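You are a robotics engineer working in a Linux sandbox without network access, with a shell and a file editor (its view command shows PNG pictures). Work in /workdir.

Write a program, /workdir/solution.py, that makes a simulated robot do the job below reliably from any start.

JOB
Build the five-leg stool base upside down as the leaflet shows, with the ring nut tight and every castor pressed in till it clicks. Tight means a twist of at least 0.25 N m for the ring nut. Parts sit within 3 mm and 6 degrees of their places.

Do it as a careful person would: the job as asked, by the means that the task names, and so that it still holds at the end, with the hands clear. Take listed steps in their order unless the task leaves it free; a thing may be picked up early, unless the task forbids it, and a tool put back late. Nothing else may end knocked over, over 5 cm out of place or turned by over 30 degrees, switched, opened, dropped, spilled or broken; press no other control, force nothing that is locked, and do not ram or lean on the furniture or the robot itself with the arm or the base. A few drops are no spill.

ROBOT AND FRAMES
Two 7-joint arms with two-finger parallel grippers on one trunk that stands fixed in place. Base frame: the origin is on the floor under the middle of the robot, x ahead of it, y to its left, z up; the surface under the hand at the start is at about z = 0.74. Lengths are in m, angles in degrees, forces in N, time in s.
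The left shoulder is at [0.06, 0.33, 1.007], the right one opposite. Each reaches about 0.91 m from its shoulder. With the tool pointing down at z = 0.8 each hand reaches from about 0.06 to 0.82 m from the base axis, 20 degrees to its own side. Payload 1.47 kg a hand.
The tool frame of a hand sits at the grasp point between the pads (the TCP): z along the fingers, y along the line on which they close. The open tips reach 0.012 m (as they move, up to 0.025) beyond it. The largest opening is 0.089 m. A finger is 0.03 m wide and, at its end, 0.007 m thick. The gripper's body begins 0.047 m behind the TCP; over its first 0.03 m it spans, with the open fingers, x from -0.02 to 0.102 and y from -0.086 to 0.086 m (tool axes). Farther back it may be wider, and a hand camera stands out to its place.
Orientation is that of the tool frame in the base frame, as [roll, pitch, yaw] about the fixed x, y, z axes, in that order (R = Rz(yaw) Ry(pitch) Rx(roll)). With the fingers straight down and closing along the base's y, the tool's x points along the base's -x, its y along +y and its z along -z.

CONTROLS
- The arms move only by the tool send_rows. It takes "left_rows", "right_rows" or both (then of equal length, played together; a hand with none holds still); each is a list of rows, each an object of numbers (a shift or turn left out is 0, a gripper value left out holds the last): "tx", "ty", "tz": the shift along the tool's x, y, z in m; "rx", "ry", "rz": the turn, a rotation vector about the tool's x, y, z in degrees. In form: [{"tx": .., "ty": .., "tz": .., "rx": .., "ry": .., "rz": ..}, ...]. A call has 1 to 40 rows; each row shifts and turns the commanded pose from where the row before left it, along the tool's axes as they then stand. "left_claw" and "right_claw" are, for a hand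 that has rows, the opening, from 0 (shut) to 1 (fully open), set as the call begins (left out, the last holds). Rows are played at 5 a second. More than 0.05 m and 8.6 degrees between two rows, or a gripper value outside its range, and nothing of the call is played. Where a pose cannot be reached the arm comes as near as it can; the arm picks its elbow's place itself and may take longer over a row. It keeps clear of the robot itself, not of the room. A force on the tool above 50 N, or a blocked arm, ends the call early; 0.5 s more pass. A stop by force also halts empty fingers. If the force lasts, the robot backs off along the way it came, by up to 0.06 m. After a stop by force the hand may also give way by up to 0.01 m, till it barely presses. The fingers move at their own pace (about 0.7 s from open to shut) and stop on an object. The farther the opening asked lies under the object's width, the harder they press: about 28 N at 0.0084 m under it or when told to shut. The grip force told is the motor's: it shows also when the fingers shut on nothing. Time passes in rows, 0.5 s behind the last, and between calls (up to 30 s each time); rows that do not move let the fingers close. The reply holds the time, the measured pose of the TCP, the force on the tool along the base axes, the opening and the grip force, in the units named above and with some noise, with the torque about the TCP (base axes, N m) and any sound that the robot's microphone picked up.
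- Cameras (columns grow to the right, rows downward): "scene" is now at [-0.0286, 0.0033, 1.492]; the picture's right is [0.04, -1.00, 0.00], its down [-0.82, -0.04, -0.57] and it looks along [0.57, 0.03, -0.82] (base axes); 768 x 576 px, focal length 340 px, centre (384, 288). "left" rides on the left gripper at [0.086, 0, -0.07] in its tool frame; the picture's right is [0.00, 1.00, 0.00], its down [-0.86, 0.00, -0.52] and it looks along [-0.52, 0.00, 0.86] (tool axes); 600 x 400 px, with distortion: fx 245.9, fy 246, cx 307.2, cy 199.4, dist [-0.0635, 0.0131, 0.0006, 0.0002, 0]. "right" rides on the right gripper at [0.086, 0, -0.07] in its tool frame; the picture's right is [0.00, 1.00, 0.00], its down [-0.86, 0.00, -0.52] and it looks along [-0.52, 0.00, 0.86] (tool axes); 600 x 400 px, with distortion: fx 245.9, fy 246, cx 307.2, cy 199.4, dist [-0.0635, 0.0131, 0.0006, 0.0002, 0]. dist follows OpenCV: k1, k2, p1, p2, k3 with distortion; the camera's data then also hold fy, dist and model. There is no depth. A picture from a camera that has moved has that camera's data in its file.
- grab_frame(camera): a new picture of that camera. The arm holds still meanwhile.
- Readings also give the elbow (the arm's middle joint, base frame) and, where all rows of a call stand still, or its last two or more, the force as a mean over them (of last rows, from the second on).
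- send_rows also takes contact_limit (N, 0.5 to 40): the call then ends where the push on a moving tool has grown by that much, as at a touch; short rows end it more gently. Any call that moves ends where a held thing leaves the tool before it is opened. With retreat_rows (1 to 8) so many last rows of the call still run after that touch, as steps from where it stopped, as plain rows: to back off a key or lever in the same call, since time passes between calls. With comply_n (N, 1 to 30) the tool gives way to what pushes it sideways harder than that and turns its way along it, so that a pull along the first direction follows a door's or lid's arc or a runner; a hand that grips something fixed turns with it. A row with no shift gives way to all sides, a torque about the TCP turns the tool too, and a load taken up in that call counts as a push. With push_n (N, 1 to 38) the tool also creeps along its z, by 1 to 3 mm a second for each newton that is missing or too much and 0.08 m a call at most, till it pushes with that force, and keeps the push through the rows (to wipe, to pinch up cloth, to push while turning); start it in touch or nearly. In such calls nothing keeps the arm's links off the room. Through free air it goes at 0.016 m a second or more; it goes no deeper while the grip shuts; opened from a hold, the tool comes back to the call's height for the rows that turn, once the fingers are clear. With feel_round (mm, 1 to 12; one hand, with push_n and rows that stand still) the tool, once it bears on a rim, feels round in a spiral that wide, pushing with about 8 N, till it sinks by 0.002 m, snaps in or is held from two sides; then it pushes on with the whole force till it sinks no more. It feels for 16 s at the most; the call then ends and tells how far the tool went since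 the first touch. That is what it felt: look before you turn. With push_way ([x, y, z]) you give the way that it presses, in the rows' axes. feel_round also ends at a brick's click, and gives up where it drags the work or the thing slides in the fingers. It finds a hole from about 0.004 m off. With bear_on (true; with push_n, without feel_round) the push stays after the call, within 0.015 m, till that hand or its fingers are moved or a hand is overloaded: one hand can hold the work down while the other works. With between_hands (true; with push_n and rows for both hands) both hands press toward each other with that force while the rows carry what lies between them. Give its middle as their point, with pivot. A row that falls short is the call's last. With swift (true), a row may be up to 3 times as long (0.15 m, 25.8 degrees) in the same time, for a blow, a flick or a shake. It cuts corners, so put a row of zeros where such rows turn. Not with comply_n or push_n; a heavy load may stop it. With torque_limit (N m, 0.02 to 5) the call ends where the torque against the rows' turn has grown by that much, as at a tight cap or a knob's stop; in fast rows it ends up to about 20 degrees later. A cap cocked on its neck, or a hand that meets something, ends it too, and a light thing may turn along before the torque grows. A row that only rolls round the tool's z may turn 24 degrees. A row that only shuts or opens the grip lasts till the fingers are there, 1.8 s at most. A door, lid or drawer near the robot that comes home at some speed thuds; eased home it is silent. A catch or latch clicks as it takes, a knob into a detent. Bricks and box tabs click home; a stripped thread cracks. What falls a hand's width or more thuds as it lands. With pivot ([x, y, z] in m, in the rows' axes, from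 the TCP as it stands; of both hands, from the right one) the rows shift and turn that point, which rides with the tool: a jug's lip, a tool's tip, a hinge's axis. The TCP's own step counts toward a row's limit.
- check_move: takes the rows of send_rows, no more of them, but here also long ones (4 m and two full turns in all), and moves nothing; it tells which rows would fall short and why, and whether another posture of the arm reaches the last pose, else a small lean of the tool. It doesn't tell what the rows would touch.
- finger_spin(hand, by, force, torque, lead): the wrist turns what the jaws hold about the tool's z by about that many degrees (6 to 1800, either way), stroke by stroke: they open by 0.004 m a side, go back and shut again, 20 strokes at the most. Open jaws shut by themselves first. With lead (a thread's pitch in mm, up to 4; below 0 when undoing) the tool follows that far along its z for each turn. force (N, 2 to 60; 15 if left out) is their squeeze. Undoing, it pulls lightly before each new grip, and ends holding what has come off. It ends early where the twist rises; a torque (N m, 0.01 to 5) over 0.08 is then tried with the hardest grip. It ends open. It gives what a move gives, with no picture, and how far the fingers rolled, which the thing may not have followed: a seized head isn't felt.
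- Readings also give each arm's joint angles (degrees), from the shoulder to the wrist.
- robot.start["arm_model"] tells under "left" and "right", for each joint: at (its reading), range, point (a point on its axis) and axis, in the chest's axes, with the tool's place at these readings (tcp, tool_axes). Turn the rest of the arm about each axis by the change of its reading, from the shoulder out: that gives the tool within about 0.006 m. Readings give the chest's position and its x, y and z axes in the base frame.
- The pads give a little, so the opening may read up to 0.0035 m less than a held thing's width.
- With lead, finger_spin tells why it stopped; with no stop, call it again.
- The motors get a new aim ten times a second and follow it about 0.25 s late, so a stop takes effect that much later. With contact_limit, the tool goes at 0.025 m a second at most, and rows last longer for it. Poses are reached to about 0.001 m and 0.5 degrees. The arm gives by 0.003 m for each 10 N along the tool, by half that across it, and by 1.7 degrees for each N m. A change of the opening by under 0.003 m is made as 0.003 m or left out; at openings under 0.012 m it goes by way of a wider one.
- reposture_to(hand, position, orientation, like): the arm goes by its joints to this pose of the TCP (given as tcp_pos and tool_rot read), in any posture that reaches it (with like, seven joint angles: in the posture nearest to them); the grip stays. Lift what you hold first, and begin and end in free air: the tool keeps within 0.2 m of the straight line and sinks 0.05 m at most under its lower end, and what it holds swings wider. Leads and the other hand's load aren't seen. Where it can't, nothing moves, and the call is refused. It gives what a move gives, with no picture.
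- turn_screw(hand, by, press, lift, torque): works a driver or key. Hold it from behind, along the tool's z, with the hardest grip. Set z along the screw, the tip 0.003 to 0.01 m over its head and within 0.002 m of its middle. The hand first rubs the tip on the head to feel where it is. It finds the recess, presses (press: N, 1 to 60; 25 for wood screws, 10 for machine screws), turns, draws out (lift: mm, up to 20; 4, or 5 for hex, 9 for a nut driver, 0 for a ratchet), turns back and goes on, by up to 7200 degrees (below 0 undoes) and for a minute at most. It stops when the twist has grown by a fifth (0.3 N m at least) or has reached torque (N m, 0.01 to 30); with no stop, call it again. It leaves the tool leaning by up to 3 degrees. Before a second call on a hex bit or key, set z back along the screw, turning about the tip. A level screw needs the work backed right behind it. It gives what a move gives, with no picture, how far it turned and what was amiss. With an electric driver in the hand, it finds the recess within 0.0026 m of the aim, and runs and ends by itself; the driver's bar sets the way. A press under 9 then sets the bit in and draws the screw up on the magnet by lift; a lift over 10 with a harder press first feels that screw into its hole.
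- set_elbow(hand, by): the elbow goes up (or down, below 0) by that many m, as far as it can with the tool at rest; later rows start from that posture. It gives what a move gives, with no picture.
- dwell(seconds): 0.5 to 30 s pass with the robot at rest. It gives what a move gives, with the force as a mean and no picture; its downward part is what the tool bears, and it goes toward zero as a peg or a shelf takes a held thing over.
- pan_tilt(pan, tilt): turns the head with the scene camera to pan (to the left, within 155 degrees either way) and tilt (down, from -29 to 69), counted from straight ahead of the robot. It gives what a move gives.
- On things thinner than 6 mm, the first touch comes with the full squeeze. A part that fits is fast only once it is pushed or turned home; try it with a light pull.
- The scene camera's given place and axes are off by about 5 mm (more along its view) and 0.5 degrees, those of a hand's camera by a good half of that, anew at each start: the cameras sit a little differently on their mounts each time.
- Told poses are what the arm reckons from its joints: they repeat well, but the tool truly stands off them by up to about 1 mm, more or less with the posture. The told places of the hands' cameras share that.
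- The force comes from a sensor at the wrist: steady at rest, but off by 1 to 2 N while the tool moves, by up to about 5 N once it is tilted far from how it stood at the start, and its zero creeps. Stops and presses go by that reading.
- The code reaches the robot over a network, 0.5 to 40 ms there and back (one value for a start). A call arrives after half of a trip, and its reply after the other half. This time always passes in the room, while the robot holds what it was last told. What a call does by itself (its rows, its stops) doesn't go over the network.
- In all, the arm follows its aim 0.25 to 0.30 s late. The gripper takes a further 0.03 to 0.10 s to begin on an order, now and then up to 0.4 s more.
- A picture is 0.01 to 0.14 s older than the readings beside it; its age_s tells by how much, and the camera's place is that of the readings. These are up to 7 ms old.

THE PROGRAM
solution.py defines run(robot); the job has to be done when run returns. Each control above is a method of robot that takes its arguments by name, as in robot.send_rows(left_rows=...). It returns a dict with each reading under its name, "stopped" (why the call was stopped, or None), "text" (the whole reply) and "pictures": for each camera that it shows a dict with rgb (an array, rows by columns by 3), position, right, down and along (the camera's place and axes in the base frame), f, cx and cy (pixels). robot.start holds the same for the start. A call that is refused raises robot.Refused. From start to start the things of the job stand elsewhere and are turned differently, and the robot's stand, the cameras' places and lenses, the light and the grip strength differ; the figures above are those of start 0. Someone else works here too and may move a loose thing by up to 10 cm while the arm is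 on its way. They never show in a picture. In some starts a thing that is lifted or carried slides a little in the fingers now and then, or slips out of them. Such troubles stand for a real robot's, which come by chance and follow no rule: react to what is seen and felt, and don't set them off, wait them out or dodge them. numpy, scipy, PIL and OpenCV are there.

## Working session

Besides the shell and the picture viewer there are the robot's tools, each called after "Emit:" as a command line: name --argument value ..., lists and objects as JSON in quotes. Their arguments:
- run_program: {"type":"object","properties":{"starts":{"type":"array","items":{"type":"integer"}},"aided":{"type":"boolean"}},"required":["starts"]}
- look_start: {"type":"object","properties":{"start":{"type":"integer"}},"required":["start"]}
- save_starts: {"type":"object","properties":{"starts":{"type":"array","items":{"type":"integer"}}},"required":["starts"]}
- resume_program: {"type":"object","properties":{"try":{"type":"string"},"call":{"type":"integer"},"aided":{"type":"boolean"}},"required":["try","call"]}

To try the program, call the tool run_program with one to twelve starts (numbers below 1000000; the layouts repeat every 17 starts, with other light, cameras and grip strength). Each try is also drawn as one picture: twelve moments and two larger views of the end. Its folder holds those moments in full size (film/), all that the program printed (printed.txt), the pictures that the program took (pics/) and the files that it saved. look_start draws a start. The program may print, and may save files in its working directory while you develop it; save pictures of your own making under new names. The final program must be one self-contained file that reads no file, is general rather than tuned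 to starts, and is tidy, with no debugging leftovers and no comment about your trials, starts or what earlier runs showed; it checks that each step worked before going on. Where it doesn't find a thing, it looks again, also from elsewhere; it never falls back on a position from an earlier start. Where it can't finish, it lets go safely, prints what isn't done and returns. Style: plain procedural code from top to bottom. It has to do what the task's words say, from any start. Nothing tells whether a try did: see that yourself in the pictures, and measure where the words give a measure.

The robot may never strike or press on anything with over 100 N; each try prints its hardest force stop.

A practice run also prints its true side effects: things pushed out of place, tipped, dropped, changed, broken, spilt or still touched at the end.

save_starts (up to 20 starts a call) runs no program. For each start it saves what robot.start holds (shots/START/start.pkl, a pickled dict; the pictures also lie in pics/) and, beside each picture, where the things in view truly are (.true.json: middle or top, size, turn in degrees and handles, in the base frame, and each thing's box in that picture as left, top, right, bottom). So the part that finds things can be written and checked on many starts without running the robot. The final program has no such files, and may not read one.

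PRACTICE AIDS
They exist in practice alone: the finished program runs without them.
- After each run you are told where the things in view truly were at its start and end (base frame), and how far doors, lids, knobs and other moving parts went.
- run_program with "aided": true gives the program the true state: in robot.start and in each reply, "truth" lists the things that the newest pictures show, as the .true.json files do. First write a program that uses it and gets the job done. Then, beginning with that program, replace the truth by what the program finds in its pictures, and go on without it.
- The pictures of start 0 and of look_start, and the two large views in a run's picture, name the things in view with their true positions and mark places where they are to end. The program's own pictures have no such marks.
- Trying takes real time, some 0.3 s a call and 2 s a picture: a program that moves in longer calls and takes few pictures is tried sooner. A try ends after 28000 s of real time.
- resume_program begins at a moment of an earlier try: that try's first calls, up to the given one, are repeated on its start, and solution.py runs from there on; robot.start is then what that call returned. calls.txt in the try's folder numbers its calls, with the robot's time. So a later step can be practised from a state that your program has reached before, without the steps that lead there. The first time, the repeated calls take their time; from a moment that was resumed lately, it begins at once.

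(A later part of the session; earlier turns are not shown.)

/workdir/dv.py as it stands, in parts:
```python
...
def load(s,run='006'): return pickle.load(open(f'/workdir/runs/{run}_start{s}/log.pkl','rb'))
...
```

```bash
cd /workdir; cat exp1.py; echo ------; cat exp2.py; echo ------; cat exp3.py; echo -----; cat exp4.py
```

```text
exec(open('/workdir/dev_common.py').read())
def seed(robot):
    ROBOT['link']=robot; ROBOT['now']=robot.start; learn_arms(robot.start); ROBOT['mount']={c:np.eye(4) for c in('left','right','scene')}
    ROOM.update(front=0.23,wall=-0.555,back=0.72)
    for t in robot.start['truth']:
        c=t['centre']; k=t['name'].split()[-1]; z=t['foot_top_z'][0]
        T={'leg':shift(*c[:2],z)@turn(Z,t['yaw'])@shift(-.1075),'hub':shift(*c[:2],z)@turn(Z,t['yaw']+18),'castor':shift(*c)@turn(Z,t['yaw'])@turn(Y,3)@shift(-.0172,0,-.0413)}.get(k,shift(*c[:2],z))
        ROOM['parts'].append(dict(kind=k,pose=T,state='loose'))
        if k=='plate': ROOM['parts'].append(dict(kind='tray',pose=shift(c[0]-.09,c[1]-.069,.74),state='fixed'))
def parts(k,state=None): return [p for p in ROOM['parts'] if p['kind']==k and state in(None,p['state'])]
def calib(hand):
    hub=parts('hub')[0]; V=[]; h0=-40 if hand=='left' else 45
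    for h,p in ((h0,31),(h0-80,5),(h0+80,5),(h0+140,15)):
        try: travel(hand,viewpoint(hub['pose'][:3,3]+[0,0,.046],0.22,h,p))
        except Failed as e: dlog(e); continue
        V.append(look(hand)); dlog('cam',six(inverse(CAMERA_ON_TOOL)@inverse(tool(hand))@V[-1]['told']))
    base=[inverse(camera_of(v)) for v in V]
    x,sh,n=align([(v,'hub',()) for v in V],lambda x:[inverse(nudge(x[6:]))@b@hub['pose']@nudge(x[:6]) for b in base],[.005,.005,.0005,.002,.002,.05]+[.003]*3+[.005]*3,(10,5,2.5,2.5))
    ROBOT['mount'][hand]=nudge(x[6:]); hub['pose']=hub['pose']@nudge(x[:6]); dlog('mount',hand,r1(x),sh)
def take(part,goals,hands):
    t0=time.process_time(); cost,hand,g=plan_carry(part,goals,hands,2.5); dlog('plan',part['kind'],hand,round(cost,2),six(g['pose']),'cpu %.1f'%(time.process_time()-t0))
    park(other(hand)); set_opening(hand,g['width']+0.02)
    travel(hand,part['pose']@g['pose']@shift(z=-0.075)); v=look(hand); old=part['pose']; sh=see(part,[v]); dlog('seen',round(sh,2),six(inverse(old)@part['pose'])); shot(v,[part],part['kind'])
    glide(hand,part['pose']@g['pose']@shift(z=-0.05)); glide(hand,part['pose']@g['pose'],contact_limit=6); dlog('miss',six(inverse(part['pose']@g['pose'])@tool(hand)))
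    play(hand,[{}]*3,0); dlog('closed',r1(opening(hand)),reading(hand,'finger_force'),reading(hand,'contact_force'))
    part['in_hand']=inverse(g['pose']); part['state']='held'; ROBOT['held'][hand]=part
    glide(hand,shift(z=0.07)@tool(hand),still=3); dlog('lifted',r1(opening(hand)),reading(hand,'contact_force'),reading(hand,'wrist_torque'))
    if opening(hand)<g['width']-0.006:
        dlog('LOST'); ROBOT['held'].pop(hand); part['state']='loose'; DEV['lost']=DEV.get('lost',0)+1
        if DEV['lost']>3: raise Failed('lost')
        return take(part,goals,hands)
    v=look(hand); sh=see_held(hand,v); dlog('held',round(sh,2),six(part['in_hand']@g['pose'])); shot(v,[part],'held')
    return hand,g
def above(hand,g,base,seats,heights):
    part=ROBOT['held'][hand]
    c=effort(hand,(base['pose']@seats)@inverse(part['in_hand']),g['width'],things_but(base)); seat=seats[c.argmin()]; dlog('goal cost',c.min())
    travel(hand,shift(z=heights[0])@base['pose']@seat@inverse(part['in_hand']))
    for h in heights[1:]:
        v=look(hand); a=part['in_hand']; b=base['pose']; s1=see_held(hand,v); s2=see(base,[v]); shot(v,[part,base],'over')
        dlog('over %.2f %.2f'%(s1,s2),'hand',six(inverse(a)@part['in_hand']),'base',six(inverse(b)@base['pose']),'off',six(inverse(base['pose']@seat)@part['pose']))
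        T=shift(z=h)@base['pose']@seat@inverse(part['in_hand']); glide(hand,T); dlog('  miss',six(inverse(T)@tool(hand)))
    return seat
def left_to_go(hand,base,seat): return six(inverse(base['pose']@seat)@tool(hand)@ROBOT['held'][hand]['in_hand'])
def let_go(hand,g,state='built'):
    part=ROBOT['held'].pop(hand); part['pose']=tool(hand)@part['in_hand']; part['state']=state
    set_opening(hand,g['width']+0.016); glide(hand,tool(hand)@shift(z=-0.07)); v=look(hand); old=part['pose']; sh=see(part,[v]); dlog('left',round(sh,2),six(inverse(old)@part['pose']),six(part['pose'])); shot(v,[part],'left')
def run(robot):
    seed(robot); park('right'); calib('left'); park('left'); calib('right'); park('right')
    hub=parts('hub')[0]; site=shift(0.44,0.08,0.74); hand,g=take(hub,np.array([site@turn(Z,72*k) for k in range(5)]),('left',))
    G=np.array([site@turn(Z,72*k) for k in range(5)]); goal=G[effort(hand,G@inverse(hub['in_hand']),g['width'],things_but()).argmin()]
    travel(hand,shift(z=0.05)@goal@inverse(hub['in_hand'])); glide(hand,shift(z=0.008)@goal@inverse(hub['in_hand'])); glide(hand,shift(z=-0.004)@goal@inverse(hub['in_hand']),step=0.003,contact_limit=6); let_go(hand,g)
    checkpoint('hub'); free=list(range(5))
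    for n,leg in enumerate(sorted(parts('leg'),key=lambda p:middle_of(p)[1])):
        k=free.pop(0); seats=np.array([turn(Z,72*k)@shift(0.035)])
        hand,g=take(leg,hub['pose']@seats,('left',)); seat=above(hand,g,hub,seats,[0.07,0.043,0.043,0.043])
        glide(hand,shift(z=-0.046)@tool(hand),step=0.005,contact_limit=8,**({'comply_n':3} if n%2 else {})); dlog('to go',left_to_go(hand,hub,seat)); let_go(hand,g)
    checkpoint('legs')
------
exec(open('/workdir/exp1.py').read())
def run(robot):
    restore(robot,'/workdir/runs/009_start1/ck_nut.pkl'); hub=parts('hub')[0]; hand='right'
    nut=ROBOT['held'].pop(hand); nut['pose']=tool(hand)@nut['in_hand']; nut['state']='built'; set_opening(hand,0.07)
    glide(hand,shift(z=0.04)@tool(hand)); v=look(hand); dlog(see(nut,[v]),six(nut['pose'])); shot(v,[nut],'nut')
    c=nut['pose'][:3,3].copy(); z=c[2]+0.0255
    h0=heading_of(c-[0.06,-0.33,0])+120
    q,_=postures_for(hand,downward((c[0],c[1],z+0.03),h0)[None]); swing(hand,downward((c[0],c[1],z+0.03),h0),q[0]); glide(hand,downward((c[0],c[1],z),h0))
    for k in range(8):
        play(hand,[{}]*2,0); dlog('grip',r1(opening(hand)),r1(reading(hand,'joint angles'),1),r1(tool(hand)[:3,3]))
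        stop=play(hand,[{'rz':12}]*20,push_n=2,torque_limit=0.15); dlog('turned',r1(reading(hand,'joint angles'),1),r1(tool(hand)[:3,3]))
        if stop:
            for j in range(8):
                play(hand,[{'rz':1}]*4+[{}]*2); dlog('slow',reading(hand,'wrist_torque'),reading(hand,'contact_force'),round(heading_of(tool(hand)[:3,0]),1),r1(tool(hand)[2,3]))
        z=tool(hand)[2,3]; set_opening(hand,0.068)
        if stop: break
        q,_=postures_for(hand,downward((c[0],c[1],z),h0)[None]); swing(hand,downward((c[0],c[1],z),h0),q[0])
    glide(hand,shift(z=0.07)@tool(hand)); nut['pose'][2,3]=0.802; v=look(hand); dlog(see(nut,[v]),six(nut['pose'])); shot(v,[nut],'nut')
    for leg in parts('leg'): dlog(see(leg,[v],(2,2,.5,.2,.2,3)),six(leg['pose']))
    checkpoint('tight')
------
exec(open('/workdir/exp1.py').read())
def trace(hand,n,step,most=38):
    out=[]
    for j in range(n):
        play(hand,[{'tz':step}]+[{}]*2); F=reading(hand,'contact_force')
        txt=ROBOT['now']['text']
        out.append((r1(tool(hand)[2,3]),r1(F,1))+(('CLICK',) if 'click' in txt else ()))
        if abs(F[2])>most: break
    dlog('trace',out)
def above(hand,g,base,seats,heights):
    part=ROBOT['held'][hand]; b0=base['pose']; a0=inverse(g['pose'])
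    c=effort(hand,shift(z=.01)@(base['pose']@seats)@inverse(part['in_hand']),g['width'],things_but(base)); seat=seats[c.argmin()]; dlog('goal cost',c.min())
    travel(hand,shift(z=heights[0])@base['pose']@seat@inverse(part['in_hand']))
    for h in heights[1:]:
        v=look(hand); base['pose']=b0; part['pose']=tool(hand)@a0
        f=refit(part,[v],(1.5,1.5,.5,1,1,1) if part['kind']=='insert' else (1.5,1.5,1,1.5,1.5,1),(12,6,3,2.5)); part['pose']=f['pose']; part['in_hand']=inverse(tool(hand))@f['pose']; s1=f['share']
        s2=see(base,[v],(2,2,.3,.05,.05,.3)); shot(v,[part,base],'over')
        dlog('over %.2f %.2f'%(s1,s2),'hand',six(inverse(a0)@part['in_hand']),'base',six(inverse(b0@seat)@base['pose']@seat),'off',six(inverse(base['pose']@seat)@part['pose']))
        T=shift(z=h)@base['pose']@seat@inverse(part['in_hand']); glide(hand,T); dlog('  miss',six(inverse(T)@tool(hand)))
    return seat
def run(robot):
    restore(robot,'/workdir/runs/011_start1/ck_refit.pkl'); hub=parts('hub')[0]; hand='right'; legs=parts('leg'); ROOM['back']=0.76
    order=[legs[0],legs[4],legs[3]]
    for leg in legs: leg['pose']=shift(*leg['pose'][:2,3],.74)@turn(Z,heading_of(leg['pose'][:3,0]))
    for n,(ins,leg) in enumerate(zip(sorted(parts('insert'),key=lambda p:-p['pose'][0,3])[1:],order)):
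        seats=spun(shift(0.2024,0,0.015))
        hand,g=take(ins,shift(z=.01)@leg['pose']@seats,('right',)); seat=above(hand,g,leg,seats,[0.05,0.033,0.031])
        glide(hand,shift(z=-0.021)@tool(hand),step=0.003,contact_limit=8,comply_n=2); dlog('to go',left_to_go(hand,leg,seat))
        let_go(hand,g); dlog('rel',six(inverse(leg['pose']@seat)@ins['pose']))
        set_opening(hand,0); top=leg['pose']@seat@shift(z=0.0311)
        T=downward(top[:3,3]+[0,0,tip_reach(0)+0.018],heading_of(tool(hand)[:3,0])); glide(hand,T)
        glide(hand,shift(z=-0.03)@tool(hand),step=0.004,contact_limit=12); dlog('touch',r1(tool(hand)[2,3]-tip_reach(0)))
        glide(hand,shift(z=0.05)@tool(hand)); ins['pose']=leg['pose']@seat
    checkpoint('inserts')
    for n,(cas,leg) in enumerate(zip(sorted(parts('castor'),key=lambda p:-p['pose'][0,3]),order)):
        seats=np.array([shift(0.2024,0,0.019)])
        hand,g=take(cas,shift(z=.005)@leg['pose']@seats,('right',)); seat=above(hand,g,leg,seats,[0.06,0.035,0.033])
        glide(hand,shift(z=-0.04)@tool(hand),step=0.003,contact_limit=5); dlog('to go',left_to_go(hand,leg,seat))
        if n==0: trace(hand,30,0.0015)
        elif n==1: play(hand,[{}]*20,push_n=35)
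        else: glide(hand,shift(z=-0.04)@tool(hand),step=0.003,contact_limit=35)
        dlog('to go',left_to_go(hand,leg,seat),reading(hand,'wrist_torque')); dlog(ROBOT['now']['text'])
        let_go(hand,g); dlog('rel',six(inverse(leg['pose']@seat)@cas['pose']))
    checkpoint('castors')
-----
exec(open('/workdir/exp3.py').read())
def trace(hand,n,step,most=38):
    out=[]
    for j in range(n):
        T=tool(hand); d=T[:3,:3].T@[0,0,-step]
        play(hand,[dict(tx=d[0],ty=d[1],tz=d[2])]+[{}]*2); F=reading(hand,'contact_force')
        out.append((r1(tool(hand)[2,3]),r1(F,1))+((ROBOT['now']['heard'],) if ROBOT['now'].get('heard') else ()))
        if abs(F[2])>most: break
    dlog('trace',out)
def over(hand,g,leg,ins,seat,h):
    part=ROBOT['held'][hand]; a0=inverse(g['pose'])
    travel(hand,shift(z=h)@leg['pose']@seat@inverse(part['in_hand']))
    v=look(hand); part['pose']=tool(hand)@a0
    f=refit(part,[v],(1.5,1.5,1,1.5,1.5,1),(12,6,3,2.5)); part['pose']=f['pose']; part['in_hand']=inverse(tool(hand))@f['pose']
    cam=inverse(camera_of(v)); ins['pose']=leg['pose']@shift(.2024,0,.0157)
    x,sh,n=align([(v,'leg',[ins,part]),(v,'insert',[leg,part])],lambda x:[cam@shift(*x)@leg['pose'],cam@shift(*x)@ins['pose']],[.002,.002,.0003],(12,6,3,2.5))
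    leg['pose']=shift(*x)@leg['pose']; ins['pose']=shift(*x)@ins['pose']; dlog('over',r1(x),sh,f['share'],six(inverse(a0)@part['in_hand'])); shot(v,[part,ins,leg],'over')
    glide(hand,shift(z=.03)@leg['pose']@seat@inverse(part['in_hand']))
def run(robot):
    restore(robot,'/workdir/runs/013_start1/ck_inserts.pkl'); hand='right'; legs=parts('leg')
    order=[legs[4],legs[0],legs[3]]; glide(hand,shift(0.08,0,0.1)@tool(hand)); park(hand)
    for n,(cas,leg) in enumerate(zip(sorted(parts('castor'),key=lambda p:-p['pose'][0,3]),order)):
        seat=shift(0.2024,0,0.0237)@turn(Z,(-90,180,0)[n]); ins=min(parts('insert'),key=lambda p:length(p['pose'][:3,3]-(leg['pose']@seat)[:3,3]))
        GRASPS['castor']=[g for g in castor_grasps() if n or abs(g['pose'][0,2])>.1]
        hand,g=take(cas,shift(z=.005)@leg['pose']@seat[None],('right',)); over(hand,g,leg,ins,seat,.06)
        glide(hand,shift(z=-0.04)@tool(hand),step=0.003,contact_limit=3); dlog('to go',left_to_go(hand,leg,seat))
        if n==0:
            trace(hand,34,0.0015); dlog('to go',left_to_go(hand,leg,seat),list(ROBOT['now'].keys()))
            glide(hand,shift(z=.012)@tool(hand),contact_limit=40); dlog(r1(tool(hand)[2,3]),reading(hand,'contact_force'))
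            let_go(hand,g); cas['pose']=leg['pose']@seat
            glide(hand,cas['pose']@g['pose'],contact_limit=6); play(hand,[{}]*3,0)
            for k in range(4):
                play(hand,[{'rz':5}]*2+[{}]*2,pivot=apply(inverse(tool(hand)),cas['pose'][None,:3,3])[0].tolist(),torque_limit=.3); dlog('swivel',heading_of(tool(hand)[:3,0]),reading(hand,'wrist_torque'),reading(hand,'contact_force'))
            let_go(hand,g)
        elif n==1:
            glide(hand,shift(z=-0.02)@tool(hand),step=0.003,contact_limit=8,comply_n=2); dlog('to go',left_to_go(hand,leg,seat))
            let_go(hand,g); dlog('rel',six(inverse(leg['pose']@seat)@cas['pose']))
            set_opening(hand,0.016); T=downward(apply(leg['pose']@seat,np.array([[.012,0,.084+.03+tip_reach(.016)]]))[0],heading_of(tool(hand)[:3,0])); glide(hand,T)
            glide(hand,shift(z=-0.05)@tool(hand),step=0.004,contact_limit=35); dlog('pressed',r1(tool(hand)[2,3]-tip_reach(.016)))
            glide(hand,shift(z=0.07)@tool(hand))
        else:
            glide(hand,shift(z=-0.045)@tool(hand),step=0.003,contact_limit=35,comply_n=3); dlog('to go',left_to_go(hand,leg,seat)); let_go(hand,g)
    checkpoint('castors')
```

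View /workdir/start0/pics/000_scene.png

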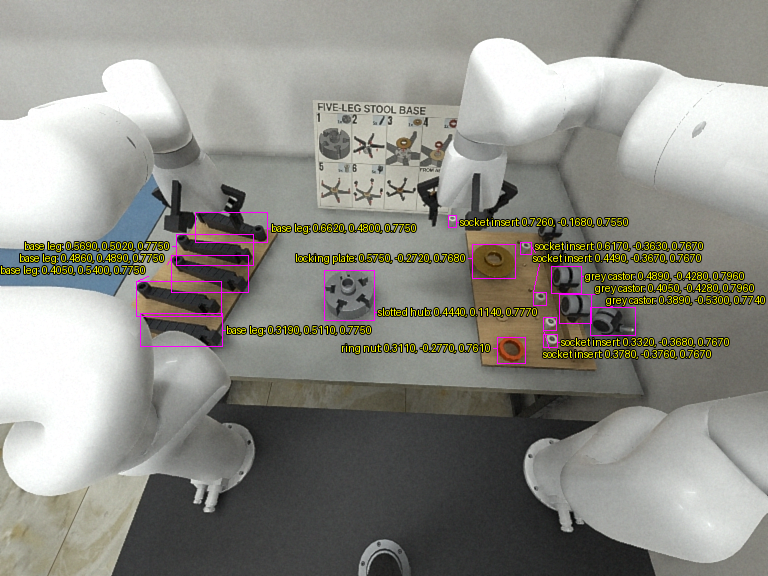

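```bash
cd /workdir; wc v/truth.txt; head -c 9000 v/truth.txt; cat t8.py
```

```text
  289  3298 22530 v/truth.txt
start 0
   base leg [0.319, 0.511, 0.775] [0.215, 0.036, 0.046] 80.0 0 [0.752, 0.797] 
   base leg [0.405, 0.54, 0.775] [0.215, 0.036, 0.046] 77.0 0 [0.752, 0.797] 
   base leg [0.486, 0.489, 0.775] [0.215, 0.036, 0.046] 71.0 0 [0.752, 0.797] 
   base leg [0.569, 0.502, 0.775] [0.215, 0.036, 0.046] 77.0 0 [0.752, 0.797] 
   base leg [0.662, 0.48, 0.775] [0.215, 0.036, 0.046] -107.0 0 [0.752, 0.797] 
   grey castor [0.389, -0.53, 0.774] [0.055, 0.048, 0.083] 49.0 129 [0.726, 0.821] 
   grey castor [0.405, -0.428, 0.796] [0.055, 0.048, 0.083] 0.0 3 [0.753, 0.839] 
   grey castor [0.489, -0.428, 0.796] [0.055, 0.048, 0.083] 0.0 3 [0.753, 0.839] 
   locking plate [0.575, -0.272, 0.768] [0.114, 0.114, 0.016] -90.0 0 [0.76, 0.776] 
   ring nut [0.311, -0.277, 0.761] [0.055, 0.055, 0.018] 162.0 0 [0.752, 0.77] 
   slotted hub [0.444, 0.114, 0.777] [0.124, 0.124, 0.075] 144.0 0 [0.74, 0.815] 
   socket insert [0.332, -0.368, 0.767] [0.023, 0.023, 0.031] -10.0 0 [0.752, 0.783] 
   socket insert [0.378, -0.376, 0.767] [0.023, 0.023, 0.031] -123.0 0 [0.752, 0.783] 
   socket insert [0.449, -0.367, 0.767] [0.023, 0.023, 0.031] -149.0 0 [0.752, 0.783] 
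   socket insert [0.617, -0.363, 0.767] [0.023, 0.023, 0.031] 46.0 0 [0.752, 0.783] 
   socket insert [0.726, -0.168, 0.755] [0.023, 0.023, 0.031] 6.0 0 [0.74, 0.771] 
start 1
   base leg [0.305, 0.474, 0.775] [0.215, 0.036, 0.046] 64.0 0 [0.752, 0.797] 
   base leg [0.403, 0.516, 0.775] [0.215, 0.036, 0.046] 85.0 0 [0.752, 0.797] 
   base leg [0.453, 0.433, 0.775] [0.215, 0.036, 0.046] 89.0 0 [0.752, 0.797] 
   base leg [0.569, 0.471, 0.775] [0.215, 0.036, 0.046] -81.0 0 [0.752, 0.797] 
   base leg [0.654, 0.496, 0.775] [0.215, 0.036, 0.046] 85.0 0 [0.752, 0.797] 
   grey castor [0.311, -0.428, 0.796] [0.055, 0.048, 0.083] 0.0 3 [0.753, 0.839] 
   grey castor [0.395, -0.428, 0.796] [0.055, 0.048, 0.083] 0.0 3 [0.753, 0.839] 
   grey castor [0.479, -0.428, 0.796] [0.055, 0.048, 0.083] 0.0 3 [0.753, 0.839] 
   locking plate [0.565, -0.272, 0.768] [0.114, 0.114, 0.016] -90.0 0 [0.76, 0.776] 
   ring nut [0.35, -0.162, 0.749] [0.055, 0.055, 0.018] 53.0 0 [0.74, 0.758] 
   slotted hub [0.469, 0.121, 0.777] [0.124, 0.124, 0.075] 106.0 0 [0.74, 0.815] 
   socket insert [0.307, -0.358, 0.767] [0.023, 0.023, 0.031] -90.0 0 [0.752, 0.783] 
   socket insert [0.365, -0.361, 0.767] [0.023, 0.023, 0.031] 93.0 0 [0.752, 0.783] 
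   socket insert [0.454, -0.363, 0.767] [0.023, 0.023, 0.031] 111.0 0 [0.752, 0.783] 
   socket insert [0.547, -0.371, 0.767] [0.023, 0.023, 0.031] -68.0 0 [0.752, 0.783] 
   socket insert [0.695, -0.19, 0.755] [0.023, 0.023, 0.031] -134.0 0 [0.74, 0.771] 
start 2
   base leg [0.275, 0.572, 0.775] [0.215, 0.036, 0.046] 67.0 0 [0.752, 0.797] 
   base leg [0.372, 0.548, 0.775] [0.215, 0.036, 0.046] 90.0 0 [0.752, 0.797] 
   base leg [0.453, 0.588, 0.775] [0.215, 0.036, 0.046] 87.0 0 [0.752, 0.797] 
   base leg [0.54, 0.549, 0.775] [0.215, 0.036, 0.046] 90.0 0 [0.752, 0.797] 
   base leg [0.66, 0.408, 0.773] [0.215, 0.036, 0.046] 66.0 7 [0.737, 0.809] 
   grey castor [0.328, -0.343, 0.787] [0.055, 0.048, 0.083] -83.0 122 [0.742, 0.833] 
   grey castor [0.413, -0.371, 0.791] [0.055, 0.048, 0.083] -87.0 10 [0.745, 0.837] 
   grey castor [0.489, -0.378, 0.796] [0.055, 0.048, 0.083] 0.0 3 [0.753, 0.839] 
   locking plate [0.575, -0.222, 0.768] [0.114, 0.114, 0.016] -90.0 0 [0.76, 0.776] 
   ring nut [0.288, -0.161, 0.758] [0.055, 0.055, 0.018] -163.0 21 [0.738, 0.778] 
   slotted hub [0.457, 0.141, 0.777] [0.124, 0.124, 0.075] -135.0 0 [0.74, 0.815] 
   socket insert [0.244, -0.319, 0.75] [0.023, 0.023, 0.031] 80.0 81 [0.732, 0.768] 
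   socket insert [0.318, -0.288, 0.762] [0.023, 0.023, 0.031] -55.0 81 [0.748, 0.777] 
   socket insert [0.401, -0.308, 0.767] [0.023, 0.023, 0.031] -90.0 0 [0.752, 0.783] 
   socket insert [0.579, -0.324, 0.767] [0.023, 0.023, 0.031] -76.0 0 [0.752, 0.783] 
   socket insert [0.662, -0.116, 0.75] [0.023, 0.023, 0.031] -175.0 81 [0.732, 0.768] 
start 3
   base leg [0.394, 0.509, 0.775] [0.215, 0.036, 0.046] 84.0 0 [0.752, 0.797] 
   base leg [0.51, 0.5, 0.775] [0.215, 0.036, 0.046] 94.0 0 [0.752, 0.797] 
   base leg [0.594, 0.506, 0.775] [0.215, 0.036, 0.046] 94.0 0 [0.752, 0.797] 
   base leg [0.678, 0.512, 0.775] [0.215, 0.036, 0.046] 94.0 0 [0.752, 0.797] 
   base leg [0.8, 0.435, 0.775] [0.215, 0.036, 0.046] 54.0 0 [0.752, 0.797] 
   grey castor [0.464, -0.52, 0.774] [0.055, 0.048, 0.083] 148.0 129 [0.726, 0.821] 
   grey castor [0.505, -0.428, 0.796] [0.055, 0.048, 0.083] 0.0 3 [0.753, 0.839] 
   grey castor [0.589, -0.428, 0.796] [0.055, 0.048, 0.083] 0.0 3 [0.753, 0.839] 
   locking plate [0.675, -0.272, 0.768] [0.114, 0.114, 0.016] -90.0 0 [0.76, 0.776] 
   ring nut [0.545, -0.202, 0.759] [0.055, 0.055, 0.018] -41.0 22 [0.736, 0.781] 
   slotted hub [0.643, 0.039, 0.777] [0.124, 0.124, 0.075] -60.0 0 [0.74, 0.815] 
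   socket insert [0.417, -0.358, 0.767] [0.023, 0.023, 0.031] -90.0 0 [0.752, 0.783] 
   socket insert [0.501, -0.358, 0.767] [0.023, 0.023, 0.031] -90.0 0 [0.752, 0.783] 
   socket insert [0.585, -0.358, 0.767] [0.023, 0.023, 0.031] -90.0 0 [0.752, 0.783] 
   socket insert [0.732, -0.366, 0.767] [0.023, 0.023, 0.031] 85.0 0 [0.752, 0.783] 
   socket insert [0.777, -0.161, 0.755] [0.023, 0.023, 0.031] -152.0 0 [0.74, 0.771] 
start 4
   base leg [0.32, 0.5, 0.775] [0.215, 0.036, 0.046] 90.0 0 [0.752, 0.797] 
   base leg [0.404, 0.5, 0.775] [0.215, 0.036, 0.046] 90.0 0 [0.752, 0.797] 
   base leg [0.488, 0.5, 0.775] [0.215, 0.036, 0.046] 90.0 0 [0.752, 0.797] 
   base leg [0.57, 0.524, 0.775] [0.215, 0.036, 0.046] 90.0 0 [0.752, 0.797] 
   base leg [0.715, 0.36, 0.763] [0.215, 0.036, 0.046] 83.0 0 [0.74, 0.785] 
   grey castor [0.315, -0.435, 0.796] [0.055, 0.048, 0.083] 3.0 3 [0.753, 0.839] 
   grey castor [0.399, -0.431, 0.796] [0.055, 0.048, 0.083] 3.0 3 [0.753, 0.839] 
   grey castor [0.478, -0.441, 0.791] [0.055, 0.048, 0.083] 78.0 10 [0.745, 0.837] 
   locking plate [0.562, -0.268, 0.768] [0.114, 0.114, 0.016] -87.0 0 [0.76, 0.776] 
   ring nut [0.382, -0.15, 0.749] [0.055, 0.055, 0.018] -73.0 0 [0.74, 0.758] 
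   slotted hub [0.571, 0.072, 0.777] [0.124, 0.124, 0.075] 35.0 0 [0.74, 0.815] 
   socket insert [0.308, -0.365, 0.767] [0.023, 0.023, 0.031] -88.0 0 [0.752, 0.783] 
   socket insert [0.446, -0.375, 0.767] [0.023, 0.023, 0.031] 118.0 0 [0.752, 0.783] 
   socket insert [0.513, -0.385, 0.767] [0.023, 0.023, 0.031] 133.0 0 [0.752, 0.783] 
   socket insert [0.56, -0.354, 0.767] [0.023, 0.023, 0.031] -88.0 0 [0.752, 0.783] 
   socket insert [0.687, -0.149, 0.75] [0.023, 0.023, 0.031] -7.0 81 [0.736, 0.763] 
start 5
   base leg [0.454, 0.518, 0.775] [0.215, 0.036, 0.046] -60.0 0 [0.752, 0.797] 
   base leg [0.538, 0.318, 0.763] [0.215, 0.036, 0.046] 2.0 0 [0.74, 0.785] 
   base leg [0.563, 0.541, 0.775] [0.215, 0.036, 0.046] 85.0 0 [0.752, 0.797] 
   base leg [0.719, 0.493, 0.775] [0.215, 0.036, 0.046] 87.0 0 [0.752, 0.797] 
   base leg [0.875, 0.496, 0.772] [0.215, 0.036, 0.046] -32.0 6 [0.739, 0.805] 
   grey castor [0.435, -0.47, 0.778] [0.055, 0.048, 0.083] -9.0 112 [0.738, 0.817] 
   grey castor [0.553, -0.46, 0.776] [0.055, 0.048, 0.083] 56.0 90 [0.752, 0.8] 
   grey castor [0.639, -0.428, 0.796] [0.055, 0.048, 0.083] 0.0 3 [0.753, 0.839] 
   locking plate [0.725, -0.272, 0.768] [0.114, 0.114, 0.016] -90.0 0 [0.76, 0.776] 
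   ring nut [0.46, -0.212, 0.761] [0.055, 0.055, 0.018] -89.0 0 [0.752, 0.77] 
   slotted hub [0.684, 0.073, 0.777] [0.124, 0.124, 0.075] -60.0 0 [0.74, 0.815] 
   socket insert [0.438, -0.351, 0.767] [0.023, 0.023, 0.031] 147.0 0 [0.752, 0.783] 
   socket insert [0.503, -0.367, 0.767] [0.023, 0.023, 0.031] 172.0 0 [0.752, 0.783] 
   socket insert [0.635, -0.358, 0.767] [0.023, 0.023, 0.031] -90.0 0 [0.752, 0.783] 
   socket insert [0.673, -0.368, 0.767] [0.023, 0.023, 0.031] 74.0 0 [0.752, 0.783] 
   socket insert [0.832, -0.187, 0.755] [0.023, 0.023, 0.031] -16.0 0 [0.74, 0.771] 
start 6
   base leg [0.482, 0.354, 0.763] [0.215, 0.036, 0.046] 148.0 0 [0.74, 0.785] 
   base leg [0.501, 0.555, 0.775] [0.215, 0.036, 0.046] 90.0 0 [0.752, 0.797] 
   base leg [0.585, 0.555, 0.775] [0.215, 0.036, 0.046] 90.0 0 [0.752, 0.797] 
   base leg [0.669, 0.555, 0.775] [0.215, 0.036, 0.046] 90.0 0 [0.752, 0.797] 
   base leg [0.819, 0.435, 0.763] [0.215, 0.036, 0.046] 63.0 0 [0.74, 0.785] 
   grey castor [0.421, -0.378, 0.796] [0.055, 0.048, 0.083] 0.0 3 [0.753, 0.839] 
   grey castor [0.505, -0.378, 0.796] [0.055, 0.048, 0.083] 0.0 3 [0.753, 0.839] 
   grey castor [0.589, -0.378, 0.796] [0.055, 0.048, 0.083] 0.0 3 [0.753, 0.839] 
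   locking plate [0.675, -0.222, 0.768] [0.114, 0.114, 0.016] -90.0 0 [0.76, 0.776] 
   ring nut [0.458, -0.208, 0.761] [0.055, 0.055, 0.018] 1.0 0 [0.752, 0.77] 
   slotted hub [0.641, 0.149, 0.777] [0.124, 0.124, 0.075] 55.0 0 [0.74, 0.815] 
   socket insert [0.417, -0.308, 0.767] [0.023, 0.023, 0.031] -90.0 0 [0.752, 0.783] 
   socket insert [0.501, -0.308, 0.767] [0.023, 0.023, 0.031] -90.0 0 [0.7exec(open('t6.py').read().split("if __name__")[0])
D=[]
m=MODELS['castor']
for s in CAL:
    L,V,_=setup(s); room,TH=pickle.load(open(f'v/found{s}.pkl','rb')); ROOM.update(room)
    for v in V[1:-1] if V[0]['camera']=='scene' else V[:-1]:
        ev=even_colours(v,robot_mask(v)); eye=camera_of(v)[:3,3]
        for p in TH:
            if p['kind']!='castor' or p['share']<.45 or length(middle_of(p)-eye)>.42: continue
            pts=apply(p['pose'],m['skin']); n=m['normals']@p['pose'][:3,:3].T; uv=pixels(v,apply(inverse(camera_of(v)),pts)); c=np.sum(n*unit(eye-pts),1)
            ok=in_picture(v,uv)&(c>.35); ok[ok]=~behind_hands(v,pts[ok],.004); ok[ok]=~behind_parts(eye,(pts+.001*n)[ok],TH)
            if ok.any():
                col=sample(ev,uv[None,ok])[0]; rho=np.hypot(m['skin'][ok,0]-.0192,m['skin'][ok,2]-.059)
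                cls=np.where(m['paints'][ok]=='tyre',np.where(np.abs(m['normals'][ok,1])>.7,1,0),np.where(m['paints'][ok]=='steel',2,np.where((rho<.0195)&(np.abs(m['skin'][ok,1])>.02),3,np.where(rho<.022,4,5))))
                D.append(np.column_stack([cls,n[ok,2],col,np.full(ok.sum(),s)]))
D=np.vstack(D)
for k,name in enumerate(('tread','tyre side','steel','cap','gap','hood')):
    print(name.ljust(10),end='')
    for a,b in((-.4,.1),(.1,.45),(.45,.75),(.75,1.1)):
        d=D[(D[:,0]==k)&(D[:,1]>a)&(D[:,1]<b)]; print(len(d),np.round(np.percentile(d[:,3],[10,50,90]),2) if len(d) else '',end=' | ')
    print()
```

```bash
cd /workdir; ls v shots shots/0 shots/0/pics; python3 -c "
import json,glob
f=glob.glob('shots/2/pics/*scene.true.json')[0]
d=json.load(open(f)); print(type(d)); print(json.dumps(d)[:1500])"
```

```text
shots:
0
1
10
11
12
13
14
15
16
2
3
4
5
6
7
8
9

shots/0:
pics
start.pkl

shots/0/pics:
000_left.json
000_left.png
000_left.true.json
000_right.json
000_right.png
000_right.true.json
000_scene.json
000_scene.png
000_scene.true.json

v:
a.png
a.txt
b.png
b.txt
c.png
found0.pkl
found11.pkl
found12.pkl
found13.pkl
found14.pkl
found16.pkl
found2.pkl
found3.pkl
found5.pkl
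found7.pkl
found8.pkl
leaf.png
m.png
m0.png
m1.png
m2.png
m8.png
truth.txt
<class 'dict'>
{"time_s": 0.0, "things": [{"name": "slotted hub", "centre": [0.457, 0.141, 0.777], "size": [0.124, 0.124, 0.075], "yaw": -135.0, "tilt": 0, "foot_top_z": [0.74, 0.815], "box": [358, 244, 408, 295]}, {"name": "locking plate", "centre": [0.575, -0.222, 0.768], "size": [0.114, 0.114, 0.016], "yaw": -90.0, "tilt": 0, "foot_top_z": [0.76, 0.776], "box": [509, 242, 556, 280]}, {"name": "base leg", "centre": [0.275, 0.572, 0.775], "size": [0.215, 0.036, 0.046], "yaw": 67.0, "tilt": 0, "foot_top_z": [0.752, 0.797], "box": [187, 290, 219, 318]}, {"name": "socket insert", "centre": [0.318, -0.288, 0.762], "size": [0.023, 0.023, 0.031], "yaw": -55.0, "tilt": 81, "foot_top_z": [0.748, 0.777], "box": [551, 354, 570, 365]}, {"name": "base leg", "centre": [0.372, 0.548, 0.775], "size": [0.215, 0.036, 0.046], "yaw": 90.0, "tilt": 0, "foot_top_z": [0.752, 0.797], "box": [206, 253, 260, 278]}, {"name": "socket insert", "centre": [0.401, -0.308, 0.767], "size": [0.023, 0.023, 0.031], "yaw": -90.0, "tilt": 0, "foot_top_z": [0.752, 0.783], "box": [564, 319, 579, 333]}, {"name": "base leg", "centre": [0.453, 0.588, 0.775], "size": [0.215, 0.036, 0.046], "yaw": 87.0, "tilt": 0, "foot_top_z": [0.752, 0.797], "box": [206, 225, 258, 251]}, {"name": "socket insert", "centre": [0.244, -0.319, 0.75], "size": [0.023, 0.023, 0.031], "yaw": 80.0, "tilt": 81, "foot_top_z": [0.732, 0.768], "box": [566, 391, 581, 409]}, {"name": "base leg", "centre": [0.54, 0.549, 0.775], "size": [0.215, 0.036, 0.046], "yaw":
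```

```bash
cd /workdir; python3 - <<'E'
import re,ast
cur=None
for l in open('v/truth.txt'):
    if l.startswith('start'): print(); print(l.strip(),end=': '); continue
    m=re.match(r'\s+(.*?) (\[.*?\]) (\[.*?\]) (\S+) (\S+) (\[.*?\])',l)
    n=m[1].split()[-1]; c=ast.literal_eval(m[2]); y=float(m[4]); t=int(m[5])
    if n=='plate': print(f"front{c[0]-.335:.2f} wall{c[1]-.293:.2f}",end=' ')
    if n=='leg' and (t or c[2]<.77 or c[0]>.72): print(f"L({c[0]:.2f},{c[1]:.2f},y{y:.0f},t{t})",end=' ')
    if n=='castor' and t!=3: print(f"C({c[0]:.2f},{c[1]:.2f},y{y:.0f},t{t})",end=' ')
    if n=='insert' and (t or c[2]<.76): print(f"I({c[0]:.2f},{c[1]:.2f},t{t})",end=' ')
    if n=='nut' and (t or c[2]<.76): print(f"N({c[0]:.2f},{c[1]:.2f},t{t})",end=' ')
    if n=='hub': print(f"H({c[0]:.2f},{c[1]:.2f})",end=' ')
E
```

```text
start 0: C(0.39,-0.53,y49,t129) front0.24 wall-0.56 H(0.44,0.11) I(0.73,-0.17,t0) 
start 1: front0.23 wall-0.56 N(0.35,-0.16,t0) H(0.47,0.12) I(0.69,-0.19,t0) 
start 2: L(0.66,0.41,y66,t7) C(0.33,-0.34,y-83,t122) C(0.41,-0.37,y-87,t10) front0.24 wall-0.52 N(0.29,-0.16,t21) H(0.46,0.14) I(0.24,-0.32,t81) I(0.32,-0.29,t81) I(0.66,-0.12,t81) 
start 3: L(0.80,0.43,y54,t0) C(0.46,-0.52,y148,t129) front0.34 wall-0.56 N(0.55,-0.20,t22) H(0.64,0.04) I(0.78,-0.16,t0) 
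start 4: L(0.71,0.36,y83,t0) C(0.48,-0.44,y78,t10) front0.23 wall-0.56 N(0.38,-0.15,t0) H(0.57,0.07) I(0.69,-0.15,t81) 
start 5: L(0.54,0.32,y2,t0) L(0.88,0.50,y-32,t6) C(0.43,-0.47,y-9,t112) C(0.55,-0.46,y56,t90) front0.39 wall-0.56 H(0.68,0.07) I(0.83,-0.19,t0) 
start 6: L(0.48,0.35,y148,t0) L(0.82,0.43,y63,t0) front0.34 wall-0.52 H(0.64,0.15) 
start 7: L(0.43,0.41,y72,t7) L(0.61,0.39,y-164,t0) L(0.85,0.59,y-125,t7) C(0.41,-0.41,y1,t90) front0.39 wall-0.52 N(0.61,-0.10,t0) H(0.62,0.14) 
start 8: L(0.42,0.31,y83,t7) L(0.75,0.41,y117,t0) C(0.38,-0.53,y36,t110) C(0.47,-0.50,y87,t9) C(0.58,-0.50,y58,t10) front0.33 wall-0.63 N(0.38,-0.26,t20) H(0.55,-0.03) I(0.77,-0.23,t0) 
start 9: L(0.35,0.35,y1,t0) L(0.69,0.32,y-3,t90) front0.21 wall-0.57 H(0.56,0.02) 
start 10: L(0.44,0.31,y105,t7) L(0.74,0.41,y101,t0) front0.24 wall-0.61 N(0.47,-0.16,t0) H(0.55,0.06) I(0.71,-0.29,t0) I(0.72,-0.19,t0) 
start 11: L(0.37,0.31,y3,t0) L(0.71,0.41,y86,t0) C(0.29,-0.44,y-89,t10) front0.20 wall-0.58 N(0.32,-0.16,t0) H(0.40,0.01) I(0.46,-0.18,t0) 
start 12: L(0.53,0.28,y88,t5) L(0.84,0.48,y-71,t14) C(0.46,-0.57,y-49,t96) C(0.55,-0.48,y87,t10) front0.39 wall-0.61 H(0.69,0.09) I(0.81,-0.23,t0) 
start 13: L(0.78,0.46,y171,t5) C(0.41,-0.31,y135,t90) front0.29 wall-0.52 N(0.54,-0.09,t0) H(0.50,0.09) I(0.71,-0.13,t0) 
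start 14: L(0.84,0.50,y123,t12) C(0.48,-0.48,y105,t153) front0.37 wall-0.51 N(0.55,-0.15,t20) H(0.68,0.07) 
start 15: L(0.79,0.43,y89,t0) front0.39 wall-0.56 N(0.64,-0.17,t0) H(0.61,0.09) 
start 16: C(0.53,-0.39,y54,t10) front0.28 wall-0.51 N(0.33,-0.10,t0) H(0.54,0.20) 
```

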